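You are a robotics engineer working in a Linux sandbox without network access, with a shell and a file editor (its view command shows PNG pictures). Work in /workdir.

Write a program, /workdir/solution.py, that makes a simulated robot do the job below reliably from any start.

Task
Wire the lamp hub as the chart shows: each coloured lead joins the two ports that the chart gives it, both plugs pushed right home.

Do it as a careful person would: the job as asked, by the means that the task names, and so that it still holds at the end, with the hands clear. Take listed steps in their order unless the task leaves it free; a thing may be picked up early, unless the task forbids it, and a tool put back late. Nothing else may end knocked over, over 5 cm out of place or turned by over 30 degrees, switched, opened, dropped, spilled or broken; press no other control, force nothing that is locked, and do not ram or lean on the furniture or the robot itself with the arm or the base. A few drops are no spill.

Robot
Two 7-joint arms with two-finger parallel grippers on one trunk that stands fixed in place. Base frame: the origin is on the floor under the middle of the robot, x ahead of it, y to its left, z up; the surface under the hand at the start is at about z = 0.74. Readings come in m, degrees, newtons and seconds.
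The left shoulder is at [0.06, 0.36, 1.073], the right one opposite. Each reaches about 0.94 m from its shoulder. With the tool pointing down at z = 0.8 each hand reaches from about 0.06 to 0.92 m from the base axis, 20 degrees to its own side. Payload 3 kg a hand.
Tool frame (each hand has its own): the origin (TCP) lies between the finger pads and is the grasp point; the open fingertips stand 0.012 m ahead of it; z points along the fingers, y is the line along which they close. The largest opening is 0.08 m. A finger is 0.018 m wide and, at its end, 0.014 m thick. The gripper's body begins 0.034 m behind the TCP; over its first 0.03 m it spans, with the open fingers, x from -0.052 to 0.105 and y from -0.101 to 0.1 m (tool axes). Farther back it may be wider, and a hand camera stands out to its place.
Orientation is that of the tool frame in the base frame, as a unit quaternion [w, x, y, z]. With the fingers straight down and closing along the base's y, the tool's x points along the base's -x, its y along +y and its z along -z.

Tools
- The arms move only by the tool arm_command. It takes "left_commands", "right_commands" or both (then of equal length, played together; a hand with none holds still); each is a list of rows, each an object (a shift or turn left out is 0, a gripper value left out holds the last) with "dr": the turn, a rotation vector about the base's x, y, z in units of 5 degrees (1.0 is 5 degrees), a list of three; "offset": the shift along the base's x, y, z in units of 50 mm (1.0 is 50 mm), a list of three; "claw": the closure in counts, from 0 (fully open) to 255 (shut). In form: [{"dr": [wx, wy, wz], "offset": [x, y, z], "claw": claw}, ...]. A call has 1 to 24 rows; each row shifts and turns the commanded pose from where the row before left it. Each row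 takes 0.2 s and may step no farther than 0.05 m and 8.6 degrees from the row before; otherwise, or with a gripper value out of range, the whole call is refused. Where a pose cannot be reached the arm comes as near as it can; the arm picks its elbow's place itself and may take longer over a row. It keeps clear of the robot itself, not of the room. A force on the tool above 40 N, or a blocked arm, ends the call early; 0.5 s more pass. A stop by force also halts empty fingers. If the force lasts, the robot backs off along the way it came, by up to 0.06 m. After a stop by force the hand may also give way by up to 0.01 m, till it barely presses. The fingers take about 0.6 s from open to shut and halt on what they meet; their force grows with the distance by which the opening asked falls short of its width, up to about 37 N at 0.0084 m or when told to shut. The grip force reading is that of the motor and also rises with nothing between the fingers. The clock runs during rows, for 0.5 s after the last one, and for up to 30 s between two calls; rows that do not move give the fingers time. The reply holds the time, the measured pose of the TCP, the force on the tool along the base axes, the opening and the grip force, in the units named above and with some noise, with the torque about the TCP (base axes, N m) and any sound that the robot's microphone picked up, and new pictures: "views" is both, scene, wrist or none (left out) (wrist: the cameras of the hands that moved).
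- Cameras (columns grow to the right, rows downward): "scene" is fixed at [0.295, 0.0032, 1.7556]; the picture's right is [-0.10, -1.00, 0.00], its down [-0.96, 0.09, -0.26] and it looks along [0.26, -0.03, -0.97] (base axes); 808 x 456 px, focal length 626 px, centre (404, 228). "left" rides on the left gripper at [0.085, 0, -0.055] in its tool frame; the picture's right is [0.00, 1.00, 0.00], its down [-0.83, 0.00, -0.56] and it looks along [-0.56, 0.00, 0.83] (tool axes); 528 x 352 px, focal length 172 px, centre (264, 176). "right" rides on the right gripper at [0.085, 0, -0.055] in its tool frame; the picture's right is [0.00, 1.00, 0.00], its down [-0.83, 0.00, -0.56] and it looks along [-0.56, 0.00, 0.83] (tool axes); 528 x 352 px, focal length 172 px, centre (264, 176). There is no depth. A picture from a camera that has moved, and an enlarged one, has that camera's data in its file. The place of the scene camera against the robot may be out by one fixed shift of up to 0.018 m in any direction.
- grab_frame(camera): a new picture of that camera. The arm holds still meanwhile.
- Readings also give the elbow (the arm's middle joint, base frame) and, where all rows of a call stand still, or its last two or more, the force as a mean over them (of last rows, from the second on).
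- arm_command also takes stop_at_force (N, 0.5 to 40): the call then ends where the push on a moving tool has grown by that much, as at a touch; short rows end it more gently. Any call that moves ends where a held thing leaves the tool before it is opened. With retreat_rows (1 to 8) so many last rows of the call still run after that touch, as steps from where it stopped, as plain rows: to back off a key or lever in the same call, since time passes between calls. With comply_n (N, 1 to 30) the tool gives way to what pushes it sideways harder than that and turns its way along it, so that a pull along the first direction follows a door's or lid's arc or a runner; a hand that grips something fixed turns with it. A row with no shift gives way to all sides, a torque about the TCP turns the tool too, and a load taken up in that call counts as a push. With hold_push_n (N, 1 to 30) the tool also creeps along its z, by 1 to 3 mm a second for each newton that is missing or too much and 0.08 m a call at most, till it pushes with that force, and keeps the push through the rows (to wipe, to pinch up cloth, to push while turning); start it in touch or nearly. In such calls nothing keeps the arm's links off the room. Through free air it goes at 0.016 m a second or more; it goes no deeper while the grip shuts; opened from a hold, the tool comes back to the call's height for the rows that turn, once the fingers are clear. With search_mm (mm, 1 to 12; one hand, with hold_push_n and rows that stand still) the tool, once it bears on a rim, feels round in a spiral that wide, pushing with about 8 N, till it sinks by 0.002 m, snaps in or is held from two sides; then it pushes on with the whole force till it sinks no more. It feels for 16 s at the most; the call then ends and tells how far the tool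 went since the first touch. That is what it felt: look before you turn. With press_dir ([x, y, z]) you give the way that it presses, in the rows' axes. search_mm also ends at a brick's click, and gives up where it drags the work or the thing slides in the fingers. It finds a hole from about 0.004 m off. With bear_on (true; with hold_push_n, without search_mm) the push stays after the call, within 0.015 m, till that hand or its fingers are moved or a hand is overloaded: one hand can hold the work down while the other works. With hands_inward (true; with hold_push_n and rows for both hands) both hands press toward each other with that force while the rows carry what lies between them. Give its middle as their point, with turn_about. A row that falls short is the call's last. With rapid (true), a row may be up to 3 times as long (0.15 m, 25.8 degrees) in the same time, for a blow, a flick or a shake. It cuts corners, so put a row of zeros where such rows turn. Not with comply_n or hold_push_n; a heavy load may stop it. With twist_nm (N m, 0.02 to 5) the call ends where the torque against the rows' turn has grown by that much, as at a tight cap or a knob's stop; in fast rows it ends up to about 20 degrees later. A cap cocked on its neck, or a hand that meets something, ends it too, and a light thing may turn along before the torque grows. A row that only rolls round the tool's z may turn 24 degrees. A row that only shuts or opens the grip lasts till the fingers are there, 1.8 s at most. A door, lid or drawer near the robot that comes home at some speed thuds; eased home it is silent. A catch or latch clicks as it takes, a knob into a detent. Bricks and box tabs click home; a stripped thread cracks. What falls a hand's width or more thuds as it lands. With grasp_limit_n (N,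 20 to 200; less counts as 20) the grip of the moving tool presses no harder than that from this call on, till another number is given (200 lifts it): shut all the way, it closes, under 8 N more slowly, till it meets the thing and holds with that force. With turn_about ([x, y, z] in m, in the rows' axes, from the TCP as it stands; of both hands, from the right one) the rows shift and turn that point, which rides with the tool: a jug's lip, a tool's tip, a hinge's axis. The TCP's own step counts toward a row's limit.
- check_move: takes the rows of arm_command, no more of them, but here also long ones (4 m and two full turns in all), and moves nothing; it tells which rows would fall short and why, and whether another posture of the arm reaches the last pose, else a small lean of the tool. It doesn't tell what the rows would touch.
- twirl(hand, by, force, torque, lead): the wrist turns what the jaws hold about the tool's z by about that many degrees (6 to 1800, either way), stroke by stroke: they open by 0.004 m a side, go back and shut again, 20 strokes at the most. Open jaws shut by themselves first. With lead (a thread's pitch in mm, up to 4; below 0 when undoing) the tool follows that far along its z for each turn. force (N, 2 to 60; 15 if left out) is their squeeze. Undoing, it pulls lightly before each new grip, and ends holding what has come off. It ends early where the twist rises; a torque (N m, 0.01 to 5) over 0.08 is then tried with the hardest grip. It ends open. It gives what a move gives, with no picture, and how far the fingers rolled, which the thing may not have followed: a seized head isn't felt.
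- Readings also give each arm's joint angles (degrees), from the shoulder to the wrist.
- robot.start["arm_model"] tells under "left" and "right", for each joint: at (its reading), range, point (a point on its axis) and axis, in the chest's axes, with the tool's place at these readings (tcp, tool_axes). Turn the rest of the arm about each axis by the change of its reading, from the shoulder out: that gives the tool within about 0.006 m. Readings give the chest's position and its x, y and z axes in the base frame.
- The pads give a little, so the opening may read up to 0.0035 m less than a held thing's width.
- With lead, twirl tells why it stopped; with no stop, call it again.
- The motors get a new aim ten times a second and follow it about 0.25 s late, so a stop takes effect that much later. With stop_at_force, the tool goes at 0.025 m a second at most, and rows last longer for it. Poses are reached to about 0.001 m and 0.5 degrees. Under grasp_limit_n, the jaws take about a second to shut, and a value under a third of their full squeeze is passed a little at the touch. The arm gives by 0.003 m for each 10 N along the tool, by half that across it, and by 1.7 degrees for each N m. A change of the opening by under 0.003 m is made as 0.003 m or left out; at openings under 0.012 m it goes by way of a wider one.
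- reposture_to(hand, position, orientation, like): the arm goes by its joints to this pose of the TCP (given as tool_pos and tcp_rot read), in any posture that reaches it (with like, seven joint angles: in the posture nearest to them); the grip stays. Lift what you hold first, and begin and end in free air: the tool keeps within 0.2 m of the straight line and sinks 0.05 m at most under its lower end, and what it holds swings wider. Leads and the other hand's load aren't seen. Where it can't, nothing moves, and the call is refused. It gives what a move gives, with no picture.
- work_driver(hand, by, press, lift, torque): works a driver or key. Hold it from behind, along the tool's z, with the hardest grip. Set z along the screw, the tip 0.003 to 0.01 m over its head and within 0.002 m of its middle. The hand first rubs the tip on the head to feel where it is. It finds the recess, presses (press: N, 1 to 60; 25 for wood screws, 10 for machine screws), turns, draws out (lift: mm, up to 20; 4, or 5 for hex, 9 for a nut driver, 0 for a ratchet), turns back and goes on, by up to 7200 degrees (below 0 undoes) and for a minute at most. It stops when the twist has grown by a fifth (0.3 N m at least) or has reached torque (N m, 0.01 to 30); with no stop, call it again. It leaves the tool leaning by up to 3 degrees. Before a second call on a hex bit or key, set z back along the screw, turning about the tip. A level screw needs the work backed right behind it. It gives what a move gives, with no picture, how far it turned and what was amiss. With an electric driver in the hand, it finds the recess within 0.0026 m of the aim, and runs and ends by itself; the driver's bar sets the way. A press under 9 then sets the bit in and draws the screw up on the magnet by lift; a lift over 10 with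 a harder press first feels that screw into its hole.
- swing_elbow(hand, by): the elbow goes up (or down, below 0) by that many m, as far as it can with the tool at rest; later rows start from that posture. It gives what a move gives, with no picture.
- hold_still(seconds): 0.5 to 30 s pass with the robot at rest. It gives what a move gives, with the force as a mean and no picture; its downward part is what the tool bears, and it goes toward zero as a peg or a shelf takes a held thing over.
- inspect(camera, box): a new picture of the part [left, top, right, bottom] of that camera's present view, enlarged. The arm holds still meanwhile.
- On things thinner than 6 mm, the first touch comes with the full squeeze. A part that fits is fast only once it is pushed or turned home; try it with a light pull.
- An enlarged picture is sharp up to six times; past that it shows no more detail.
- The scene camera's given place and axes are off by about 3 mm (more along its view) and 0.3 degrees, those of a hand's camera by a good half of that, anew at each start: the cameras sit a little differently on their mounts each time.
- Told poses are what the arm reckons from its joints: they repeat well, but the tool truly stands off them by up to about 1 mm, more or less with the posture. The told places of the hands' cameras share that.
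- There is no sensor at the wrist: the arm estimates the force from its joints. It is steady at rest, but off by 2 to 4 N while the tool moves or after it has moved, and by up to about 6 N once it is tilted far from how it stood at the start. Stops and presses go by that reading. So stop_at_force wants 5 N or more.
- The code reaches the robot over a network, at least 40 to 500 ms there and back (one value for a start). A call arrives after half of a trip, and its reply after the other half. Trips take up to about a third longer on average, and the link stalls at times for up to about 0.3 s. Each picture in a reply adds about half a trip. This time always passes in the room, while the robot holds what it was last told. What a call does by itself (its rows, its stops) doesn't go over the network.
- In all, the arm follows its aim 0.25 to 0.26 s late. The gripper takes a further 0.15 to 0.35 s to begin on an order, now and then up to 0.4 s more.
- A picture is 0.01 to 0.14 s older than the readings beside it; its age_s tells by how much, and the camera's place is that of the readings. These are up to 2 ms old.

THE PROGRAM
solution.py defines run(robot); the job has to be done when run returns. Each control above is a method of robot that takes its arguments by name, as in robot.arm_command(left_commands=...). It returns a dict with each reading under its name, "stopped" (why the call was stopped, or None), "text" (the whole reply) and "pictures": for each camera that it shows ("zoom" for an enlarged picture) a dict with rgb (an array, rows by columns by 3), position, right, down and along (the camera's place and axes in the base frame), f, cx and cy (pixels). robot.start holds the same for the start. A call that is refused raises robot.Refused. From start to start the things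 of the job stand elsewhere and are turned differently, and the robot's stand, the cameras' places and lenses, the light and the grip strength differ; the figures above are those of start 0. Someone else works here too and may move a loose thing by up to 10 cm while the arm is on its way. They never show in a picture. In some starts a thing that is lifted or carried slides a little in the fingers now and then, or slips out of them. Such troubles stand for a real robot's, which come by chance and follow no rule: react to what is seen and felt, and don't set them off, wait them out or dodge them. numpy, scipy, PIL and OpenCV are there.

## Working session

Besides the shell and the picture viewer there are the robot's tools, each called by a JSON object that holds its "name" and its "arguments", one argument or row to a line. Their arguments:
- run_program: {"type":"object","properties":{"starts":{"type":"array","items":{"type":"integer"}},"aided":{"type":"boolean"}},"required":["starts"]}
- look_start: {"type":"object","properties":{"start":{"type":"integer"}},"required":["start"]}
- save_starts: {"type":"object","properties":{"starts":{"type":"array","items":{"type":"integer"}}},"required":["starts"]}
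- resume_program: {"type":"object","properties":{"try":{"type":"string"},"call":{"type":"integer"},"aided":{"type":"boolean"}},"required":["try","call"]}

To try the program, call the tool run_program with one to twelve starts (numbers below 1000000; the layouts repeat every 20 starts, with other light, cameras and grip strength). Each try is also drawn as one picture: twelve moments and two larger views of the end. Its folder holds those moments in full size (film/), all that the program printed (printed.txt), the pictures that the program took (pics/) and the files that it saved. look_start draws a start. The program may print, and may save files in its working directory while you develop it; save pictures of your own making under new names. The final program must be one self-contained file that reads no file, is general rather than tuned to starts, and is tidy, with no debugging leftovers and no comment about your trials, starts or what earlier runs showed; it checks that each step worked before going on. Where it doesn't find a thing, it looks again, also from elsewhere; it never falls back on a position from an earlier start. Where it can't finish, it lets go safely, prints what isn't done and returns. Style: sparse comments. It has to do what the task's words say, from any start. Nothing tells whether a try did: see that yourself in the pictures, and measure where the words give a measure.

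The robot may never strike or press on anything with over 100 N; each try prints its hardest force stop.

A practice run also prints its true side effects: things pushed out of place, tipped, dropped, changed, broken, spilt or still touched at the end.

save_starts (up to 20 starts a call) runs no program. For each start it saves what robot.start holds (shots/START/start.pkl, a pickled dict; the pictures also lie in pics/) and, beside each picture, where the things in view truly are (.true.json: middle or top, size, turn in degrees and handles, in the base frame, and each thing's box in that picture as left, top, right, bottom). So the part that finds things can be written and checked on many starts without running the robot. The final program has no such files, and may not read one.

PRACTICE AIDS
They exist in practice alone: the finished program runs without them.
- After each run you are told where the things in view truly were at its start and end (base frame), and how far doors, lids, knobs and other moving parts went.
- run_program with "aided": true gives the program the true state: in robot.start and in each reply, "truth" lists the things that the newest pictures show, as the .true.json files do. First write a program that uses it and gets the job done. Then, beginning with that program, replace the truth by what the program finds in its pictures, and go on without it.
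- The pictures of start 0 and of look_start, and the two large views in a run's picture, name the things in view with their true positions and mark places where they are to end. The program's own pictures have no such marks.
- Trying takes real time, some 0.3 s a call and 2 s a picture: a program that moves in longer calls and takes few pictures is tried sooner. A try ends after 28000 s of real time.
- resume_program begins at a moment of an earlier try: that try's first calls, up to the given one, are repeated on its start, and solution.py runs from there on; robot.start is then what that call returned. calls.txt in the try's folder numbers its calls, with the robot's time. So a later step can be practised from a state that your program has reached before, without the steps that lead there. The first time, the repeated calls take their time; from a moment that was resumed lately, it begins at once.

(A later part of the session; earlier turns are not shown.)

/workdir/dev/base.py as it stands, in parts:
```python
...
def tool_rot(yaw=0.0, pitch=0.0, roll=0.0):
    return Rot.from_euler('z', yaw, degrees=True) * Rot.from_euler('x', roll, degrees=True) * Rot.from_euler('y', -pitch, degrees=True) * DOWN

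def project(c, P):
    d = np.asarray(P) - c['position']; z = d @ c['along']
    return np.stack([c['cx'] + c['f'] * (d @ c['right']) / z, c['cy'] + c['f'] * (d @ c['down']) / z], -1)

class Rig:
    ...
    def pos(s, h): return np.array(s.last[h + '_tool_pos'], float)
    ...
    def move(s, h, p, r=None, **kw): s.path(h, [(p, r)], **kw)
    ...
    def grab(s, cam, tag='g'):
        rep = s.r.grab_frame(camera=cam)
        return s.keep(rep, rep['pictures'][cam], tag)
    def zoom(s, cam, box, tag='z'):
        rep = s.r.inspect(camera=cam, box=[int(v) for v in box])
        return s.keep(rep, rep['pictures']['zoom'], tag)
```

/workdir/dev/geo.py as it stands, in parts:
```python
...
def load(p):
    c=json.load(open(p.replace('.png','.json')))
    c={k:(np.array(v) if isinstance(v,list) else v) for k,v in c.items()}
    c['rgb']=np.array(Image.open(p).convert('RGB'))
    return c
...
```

View /workdir/v/a.png

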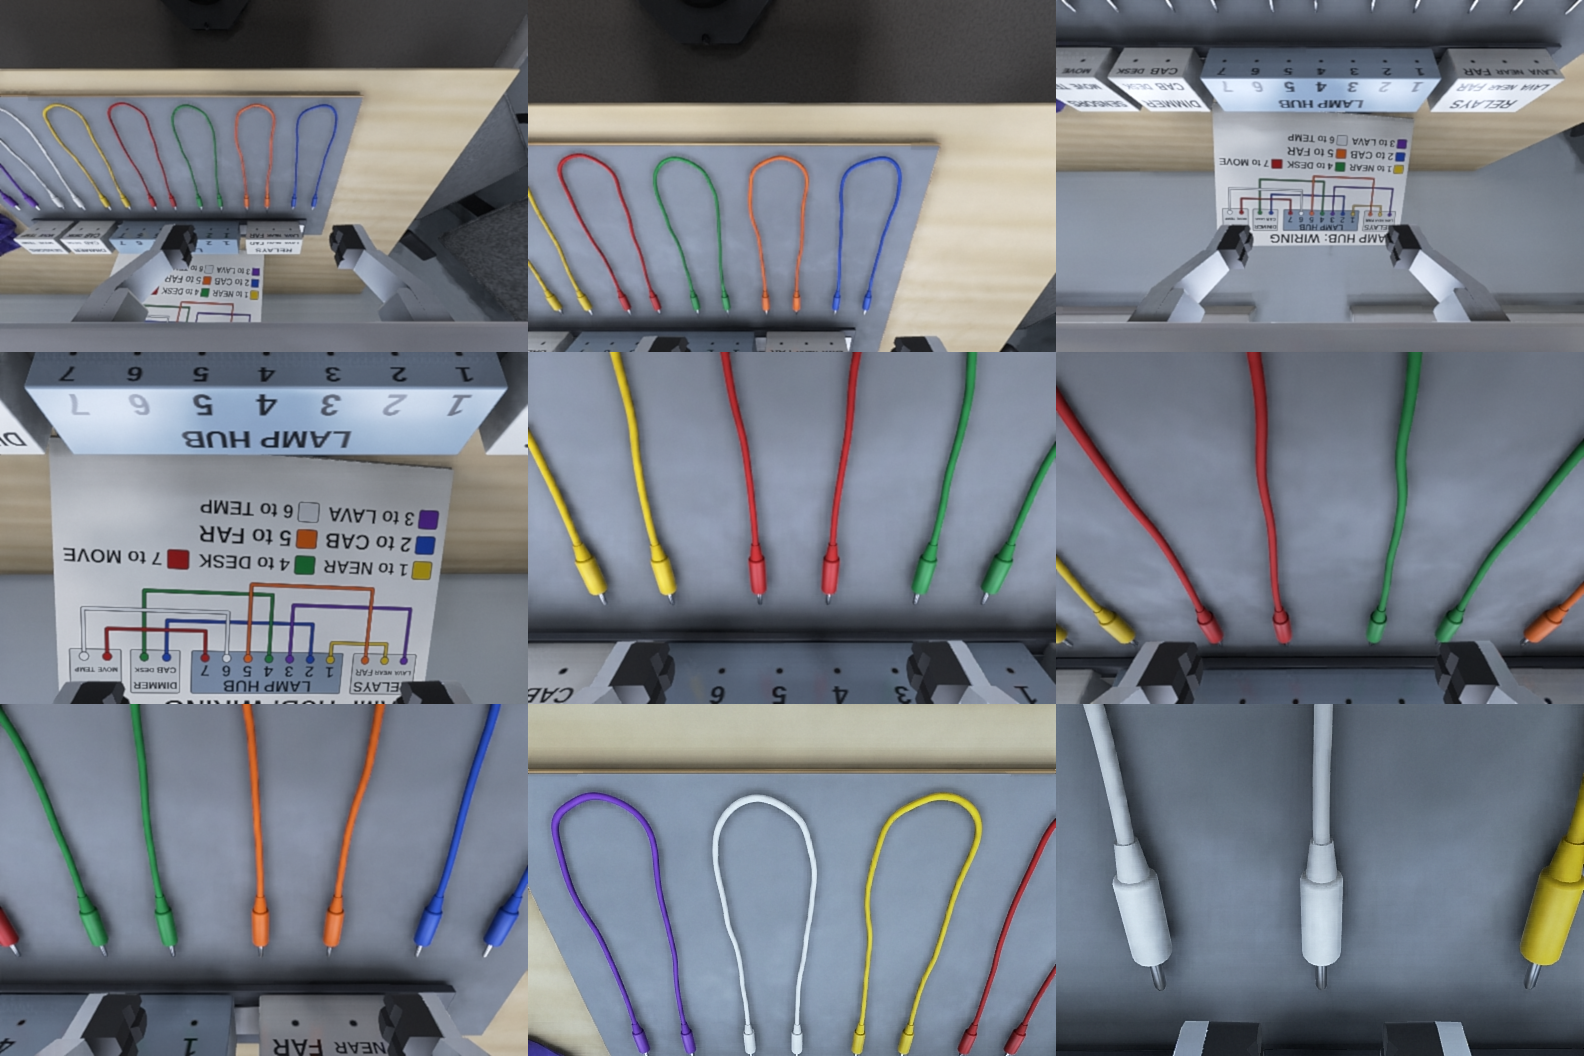

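```bash
cd /workdir
cat > dev/e5.py <<'EOF'
import builtins
LOG=open('log.txt','w')
def print(*a): builtins.print(*a,file=LOG,flush=True)
def run(robot):
    g = Rig(robot)
    tr=[t for t in robot.start['truth'] if 'plug' in t['name']]
    b=np.array(max(tr,key=lambda t:t['centre'][1])['centre']); p=np.array(min(tr,key=lambda t:t['centre'][1])['centre'])
    xf=(b[0]+p[0])/2+0.0595; yc=(b[1]+p[1])/2
    print('xf',xf,yc)
    g.move('right',[xf-0.18,yc-0.2,1.0],tool_rot(),claw=180)
    g.move('left',[xf-0.18,yc+0.2,1.0],tool_rot(),claw=180)
    g.zoom('left',[88,0,440,235],'over'); g.zoom('right',[88,0,440,235],'over')
    g.move('right',[0.42,-0.52,1.0])
    for k,u in enumerate((0.3,0.22,0.14,0.06,-0.02)):
        d,z=((0.0,0.88),(0.06,0.90))[k%2]
        g.move('left',[xf-d,yc+u,z])
        g.zoom('left',[114,60,414,260],'ports')
    g.move('left',[xf-0.05,yc+0.02,1.0],tool_rot(0,42))
    g.zoom('left',[114,40,414,240],'chart')
    if abs(yc-0.016)<0.002:
        for yaw,pitch in ((0,0),(15,0),(30,0),(45,0),(90,0),(30,15),(45,15),(0,15),(180,0)):
            if yaw==180: g.move('left',g.cp['left'],tool_rot(-90,0)); g.move('left',g.cp['left'],tool_rot(-179,0))
            else: g.move('left',[xf-0.15,yc+0.055,0.86],tool_rot(yaw,pitch),claw=240)
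            g.move('left',[xf-0.15,yc+0.055,0.766+0.003*(pitch>0)])
            g.move('left',[xf-0.02,yc+0.055,0.766+0.003*(pitch>0)],stop_at_force=7)
            print('LIMIT',yaw,pitch,xf-g.pos('left')[0],g.pos('left')[2])
            g.move('left',g.cp['left']-[0.005,0,0]); g.move('left',g.cp['left']+[0,0,0.1])
    else:
        g.move('left',[0.42,0.52,1.0],tool_rot())
        for k,u in enumerate((-0.3,-0.22,-0.14,-0.06,0.02)):
            d,z=((0.0,0.88),(0.06,0.90))[k%2]
            g.move('right',[xf-d,yc+u,z])
            g.zoom('right',[114,60,414,260],'ports')
        for u in (-0.196,-0.306):
            for dx,dy in ((0.015,0.045),(0.015,-0.045),(0.085,0)):
                g.move('right',[xf-0.06+dx,yc+u+dy,0.845])
                q=project(g.grab('right','tmp'),[xf-0.065,yc+u,0.755]) 
                g.zoom('right',[q[0]-105,max(0,q[1]-70),q[0]+105,max(0,q[1]-70)+140],'close')
EOF
cat dev/base.py dev/e5.py > solution.py
```

```text
(no output)
```

{"name": "run_program", "arguments": {
  "starts": [1,10,31],
  "aided": true
}}

```text
start 1: the program ran to its end; ended at 103 s after 63 calls; force stops 1, the hardest at 40 N; side effects: none; picture: runs/007_start1/film.png
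truly, at the start (base frame, m): yellow lead middle [0.49, -0.093, 0.752]; yellow jack plug middle [0.616, -0.07, 0.755], turned -90.0 degrees; yellow jack plug middle [0.616, -0.118, 0.755], turned -90.0 degrees; blue lead middle [0.493, 0.347, 0.752]; blue jack plug middle [0.619, 0.37, 0.755], turned -90.0 degrees; blue jack plug middle [0.619, 0.322, 0.755], turned -90.0 degrees; purple lead middle [0.488, -0.313, 0.752]; purple jack plug middle [0.615, -0.29, 0.755], turned -90.0 degrees; purple jack plug middle [0.615, -0.338, 0.755], turned -90.0 degrees; green lead middle [0.492, 0.127, 0.752]; green jack plug middle [0.618, 0.15, 0.755], turned -90.0 degrees; green jack plug middle [0.617, 0.102, 0.755], turned -90.0 degrees; orange lead middle [0.492, 0.237, 0.752]; orange jack plug middle [0.618, 0.26, 0.755], turned -90.0 degrees; orange jack plug middle [0.618, 0.212, 0.755], turned -90.0 degrees; white lead middle [0.489, -0.203, 0.752]
truly, at the end (base frame, m): yellow lead middle [0.49, -0.093, 0.752]; yellow jack plug middle [0.616, -0.07, 0.755], turned -90.0 degrees; yellow jack plug middle [0.616, -0.118, 0.755], turned -90.0 degrees; blue lead middle [0.493, 0.347, 0.752]; blue jack plug middle [0.619, 0.37, 0.755], turned -90.0 degrees; blue jack plug middle [0.619, 0.322, 0.755], turned -90.0 degrees; purple lead middle [0.488, -0.313, 0.752]; purple jack plug middle [0.615, -0.29, 0.755], turned -90.0 degrees; purple jack plug middle [0.615, -0.338, 0.755], turned -90.0 degrees; green lead middle [0.492, 0.127, 0.752]; green jack plug middle [0.618, 0.15, 0.755], turned -90.0 degrees; green jack plug middle [0.617, 0.102, 0.755], turned -90.0 degrees; orange lead middle [0.492, 0.237, 0.752]; orange jack plug middle [0.618, 0.26, 0.755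], turned -90.0 degrees; orange jack plug middle [0.618, 0.212, 0.755], turned -90.0 degrees; white lead middle [0.489, -0.203, 0.752]

start 10: the program ran to its end; ended at 51 s after 46 calls; force stops 0; side effects: none; picture: runs/007_start10/film.png
truly, at the start (base frame, m): yellow lead middle [0.396, -0.177, 0.752]; yellow jack plug middle [0.523, -0.153, 0.755], turned -90.0 degrees; yellow jack plug middle [0.522, -0.201, 0.755], turned -90.0 degrees; blue lead middle [0.397, 0.263, 0.752]; blue jack plug middle [0.523, 0.287, 0.755], turned -90.0 degrees; blue jack plug middle [0.523, 0.239, 0.755], turned -90.0 degrees; purple lead middle [0.396, -0.397, 0.752]; purple jack plug middle [0.522, -0.373, 0.755], turned -90.0 degrees; purple jack plug middle [0.522, -0.421, 0.755], turned -90.0 degrees; green lead middle [0.397, 0.043, 0.752]; green jack plug middle [0.523, 0.067, 0.755], turned -90.0 degrees; green jack plug middle [0.523, 0.019, 0.755], turned -90.0 degrees; orange lead middle [0.397, 0.153, 0.752]; orange jack plug middle [0.523, 0.177, 0.755], turned -90.0 degrees; orange jack plug middle [0.523, 0.129, 0.755], turned -90.0 degrees; white lead middle [0.396, -0.287, 0.752]
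truly, at the end (base frame, m): yellow lead middle [0.396, -0.177, 0.752]; yellow jack plug middle [0.523, -0.153, 0.755], turned -90.0 degrees; yellow jack plug middle [0.522, -0.201, 0.755], turned -90.0 degrees; blue lead middle [0.397, 0.263, 0.752]; blue jack plug middle [0.523, 0.287, 0.755], turned -90.0 degrees; blue jack plug middle [0.523, 0.239, 0.755], turned -90.0 degrees; purple lead middle [0.396, -0.397, 0.752]; purple jack plug middle [0.522, -0.373, 0.755], turned -90.0 degrees; purple jack plug middle [0.522, -0.421, 0.755], turned -90.0 degrees; green lead middle [0.397, 0.043, 0.752]; green jack plug middle [0.523, 0.067, 0.755], turned -90.0 degrees; green jack plug middle [0.523, 0.019, 0.755], turned -90.0 degrees; orange lead middle [0.397, 0.153, 0.752]; orange jack plug middle [0.523, 0.177, 0.755], turned -90.0 degrees; orange jack plug middle [0.523, 0.129, 0.755], turned -90.0 degrees; white lead middle [0.396, -0.287, 0.752]

start 31: the program ran to its end; ended at 55 s after 46 calls; force stops 0; side effects: none; picture: runs/007_start31/film.png
truly, at the start (base frame, m): yellow lead middle [0.54, -0.062, 0.752]; yellow jack plug middle [0.666, -0.038, 0.755], turned -90.0 degrees; yellow jack plug middle [0.666, -0.086, 0.755], turned -90.0 degrees; blue lead middle [0.538, 0.378, 0.752]; blue jack plug middle [0.665, 0.402, 0.755], turned -90.0 degrees; blue jack plug middle [0.665, 0.355, 0.755], turned -90.0 degrees; purple lead middle [0.541, -0.282, 0.752]; purple jack plug middle [0.667, -0.258, 0.755], turned -90.0 degrees; purple jack plug middle [0.667, -0.306, 0.755], turned -90.0 degrees; green lead middle [0.54, 0.158, 0.752]; green jack plug middle [0.665, 0.182, 0.755], turned -90.0 degrees; green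 jack plug middle [0.666, 0.134, 0.755], turned -90.0 degrees; orange lead middle [0.539, 0.268, 0.752]; orange jack plug middle [0.665, 0.292, 0.755], turned -90.0 degrees; orange jack plug middle [0.665, 0.244, 0.755], turned -90.0 degrees; white lead middle [0.541, -0.172, 0.752]
truly, at the end (base frame, m): yellow lead middle [0.54, -0.062, 0.752]; yellow jack plug middle [0.666, -0.038, 0.755], turned -90.0 degrees; yellow jack plug middle [0.666, -0.086, 0.755], turned -90.0 degrees; blue lead middle [0.538, 0.378, 0.752]; blue jack plug middle [0.665, 0.402, 0.755], turned -90.0 degrees; blue jack plug middle [0.665, 0.355, 0.755], turned -90.0 degrees; purple lead middle [0.541, -0.282, 0.752]; purple jack plug middle [0.667, -0.258, 0.755], turned -90.0 degrees; purple jack plug middle [0.667, -0.306, 0.755], turned -90.0 degrees; green lead middle [0.54, 0.158, 0.752]; green jack plug middle [0.665, 0.182, 0.755], turned -90.0 degrees; green jack plug middle [0.666, 0.134, 0.755], turned -90.0 degrees; orange lead middle [0.539, 0.268, 0.752]; orange jack plug middle [0.665, 0.292, 0.755], turned -90.0 degrees; orange jack plug middle [0.665, 0.244, 0.755], turned -90.0 degrees; white lead middle [0.541, -0.172, 0.752]
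```

```bash
cd /workdir; grep -E "LIMIT|above|reach" runs/007_start1/log.txt | cut -c1-220; grep -B3 -A3 "40 N" runs/007_start1/log.txt | cut -c1-150; grep -v "^left\|^right" runs/007_start10/log.txt runs/007_start31/log.txt | cut -c1-200
python3 - <<'EOF'
import pickle,glob
from PIL import Image
fs=sorted(glob.glob('runs/007_start10/p*.pkl'))
print([f.split('/')[-1] for f in fs])
sel=[0,1,3,4,7,9,14,16,18]
M=Image.new('RGB',(528*3,352*3))
for k,i in enumerate(sel): M.paste(Image.fromarray(pickle.load(open(fs[i],'rb'))['pic']['rgb']),((k%3)*528,(k//3)*352))
M.save('v/a.png')
EOF
```

```text
LIMIT 0 0 0.051999999999999935 0.7658
LIMIT 15 0 0.054300000000000015 0.7665
LIMIT 30 0 0.06420000000000003 0.7663
LIMIT 45 0 0.0817 0.766
LIMIT 90 0 0.10089999999999999 0.7655
LIMIT 30 15 0.053100000000000036 0.7693
LIMIT 45 15 0.07250000000000001 0.7689
LIMIT 0 15 0.020399999999999974 0.7686
LIMIT 180 0 0.02169999999999994 0.7665
left [0.5898 0.0715 0.866 ] err [-0.4 -0.3 -0.4] 0.22 [-0.5, -1.8, -0.5] 0.0048 t 50.0
left [0.5265 0.071  0.86  ] err [-1.1 -0.1 -0.3] 0.44 [-1.0, -2.2, 1.1] 0.0048 t 51.8
left [0.5265 0.071  0.766 ] err [-1.4 -0.3  0.2] 0.23 [-0.5, -2.5, -1.6] 0.0048 t 53.0
   > stops so far: 1, the hardest at 40 N
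   > stopped in row 2 (left hand): the force on the tool passed its limit at 40 N (the readings are from after the stop); the commanded pose is now th
left [0.6565 0.071  0.766 ] err [-80.9  -0.2  -0.5] 0.23 [-1.2, -1.5, 1.1] 0.0048 t 55.8
LIMIT 90 0 0.10089999999999999 0.7655
   > stops so far: 1, the hardest at 40 N
left [0.5706 0.0708 0.7655] err [ 0.  -0.2 -0.2] 0.00 [0.0, -2.1, 0.7] 0.0048 t 56.6
   > stops so far: 1, the hardest at 40 N
left [0.5706 0.0708 0.8655] err [-0.1  0.4  0.1] 0.00 [-1.2, -2.2, -0.4] 0.0048 t 57.8
   > stops so far: 1, the hardest at 40 N
left [0.5265 0.071  0.86  ] err [ 0.3 -0.3 -0.1] 0.26 [-2.3, -1.6, -0.9] 0.0048 t 60.0
   > stops so far: 1, the hardest at 40 N
left [0.5265 0.071  0.769 ] err [ 0.5 -1.  -0.2] 0.33 [-3.3, -2.4, 0.6] 0.0048 t 61.2
   > stops so far: 1, the hardest at 40 N
   > stopped in row 3 (left hand): the force on the tool changed by as much as was asked; the commanded pose now lies on the row's line, as far along 
left [0.6565 0.071  0.769 ] err [-33.1  -0.5   0.3] 0.23 [-3.2, 1.1, 0.2] 0.0048 t 66.0
LIMIT 30 15 0.053100000000000036 0.7693
   > stops so far: 1, the hardest at 40 N
left [0.6184 0.0705 0.7693] err [0.3 0.  0.2] 0.41 [0.0, -1.2, -1.5] 0.0048 t 66.8
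   > stops so far: 1, the hardest at 40 N
left [0.6184 0.0705 0.8693] err [ 0.   0.1 -0.6] 0.41 [-0.7, -0.3, 0.2] 0.0048 t 68.0
   > stops so far: 1, the hardest at 40 N
left [0.5265 0.071  0.86  ] err [ 0.   0.2 -0.3] 0.23 [-2.2, -2.7, -2.3] 0.0048 t 69.2
   > stops so far: 1, the hardest at 40 N
left [0.5265 0.071  0.769 ] err [ 0.   0.1 -0.8] 0.22 [-1.7, -1.2, 0.8] 0.0048 t 70.5
   > stops so far: 1, the hardest at 40 N
   > stopped in row 2 (left hand): the force on the tool changed by as much as was asked; the commanded pose now lies on the row's line, as far along 
left [0.6565 0.071  0.769 ] err [-52.5  -0.1  -0.1] 0.08 [-2.7, -2.7, -0.8] 0.0048 t 74.6
LIMIT 45 15 0.07250000000000001 0.7689
   > stops so far: 1, the hardest at 40 N
left [0.599  0.0709 0.7689] err [ 0.   0.2 -0.2] 0.16 [-1.3, -2.3, -0.4] 0.0048 t 75.3
   > stops so far: 1, the hardest at 40 N
left [0.599  0.0709 0.8689] err [-1.   1.1 -0.3] 0.16 [-0.7, -3.4, -1.0] 0.0048 t 76.5
   > stops so far: 1, the hardest at 40 N
left [0.5265 0.071  0.86  ] err [-0.6 -0.3  0. ] 0.29 [-1.7, -2.6, 1.3] 0.0048 t 78.3
   > stops so far: 1, the hardest at 40 N
left [0.5265 0.071  0.769 ] err [ 0.2  0.  -0.7] 0.44 [-1.6, -2.6, 0.1] 0.0048 t 79.5
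   > stops so far: 1, the hardest at 40 N
left [0.6565 0.071  0.769 ] err [-0.4 -0.1 -0.4] 0.44 [-2.8, -2.9, 0.3] 0.0048 t 85.2
LIMIT 0 15 0.020399999999999974 0.7686
   > stops so far: 1, the hardest at 40 N
left [0.6515 0.071  0.769 ] err [-0.4  0.5  0.3] 0.37 [-1.3, -2.4, -0.4] 0.0048 t 86.0
   > stops so far: 1, the hardest at 40 N
left [0.6515 0.071  0.869 ] err [-0.5  0.2 -0.4] 0.37 [-2.2, -0.8, -1.4] 0.0048 t 87.2
   > stops so far: 1, the hardest at 40 N
left [0.6515 0.071  0.869 ] err [-0.2  0.2 -0.4] 0.16 [-1.5, 0.1, 0.0] 0.0048 t 90.2
   > stops so far: 1, the hardest at 40 N
left [0.6515 0.071  0.869 ] err [-0.4  0.2 -0.4] 0.27 [-0.7, -0.8, 1.3] 0.0048 t 93.2
   > stops so far: 1, the hardest at 40 N
left [0.5265 0.071  0.766 ] err [-0.3  0.2 -0.1] 0.41 [-1.2, -1.0, 1.2] 0.0048 t 94.6
   > stops so far: 1, the hardest at 40 N
   > stopped in row 3 (left hand): the force on the tool changed by as much as was asked; the commanded pose now lies on the row's line, as far along 
left [0.6565 0.071  0.766 ] err [-1.7  0.3  0.5] 0.42 [-3.8, -0.8, -0.8] 0.0048 t 100.7
LIMIT 180 0 0.02169999999999994 0.7665
   > stops so far: 1, the hardest at 40 N
left [0.6498 0.0713 0.7665] err [-0.2 -0.7 -1. ] 0.26 [-2.3, -1.0, 0.0] 0.0048 t 101.5
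   > stops so far: 1, the hardest at 40 N
left [0.6498 0.0713 0.8665] err [-0.1 -0.2 -1.2] 0.28 [-2.5, -2.0, -0.7] 0.0048 t 102.7
runs/007_start10/log.txt:xf 0.582 -0.067
runs/007_start31/log.txt:xf 0.7255 0.048000000000000015
['p001_over.pkl', 'p002_over.pkl', 'p003_ports.pkl', 'p004_ports.pkl', 'p005_ports.pkl', 'p006_ports.pkl', 'p007_ports.pkl', 'p008_chart.pkl', 'p009_ports.pkl', 'p010_ports.pkl', 'p011_ports.pkl', 'p012_ports.pkl', 'p013_ports.pkl', 'p014_tmp.pkl', 'p015_close.pkl', 'p016_tmp.pkl', 'p017_close.pkl', 'p018_tmp.pkl', 'p019_close.pkl', 'p020_tmp.pkl', 'p021_close.pkl', 'p022_tmp.pkl', 'p023_close.pkl', 'p024_tmp.pkl', 'p025_close.pkl']
```

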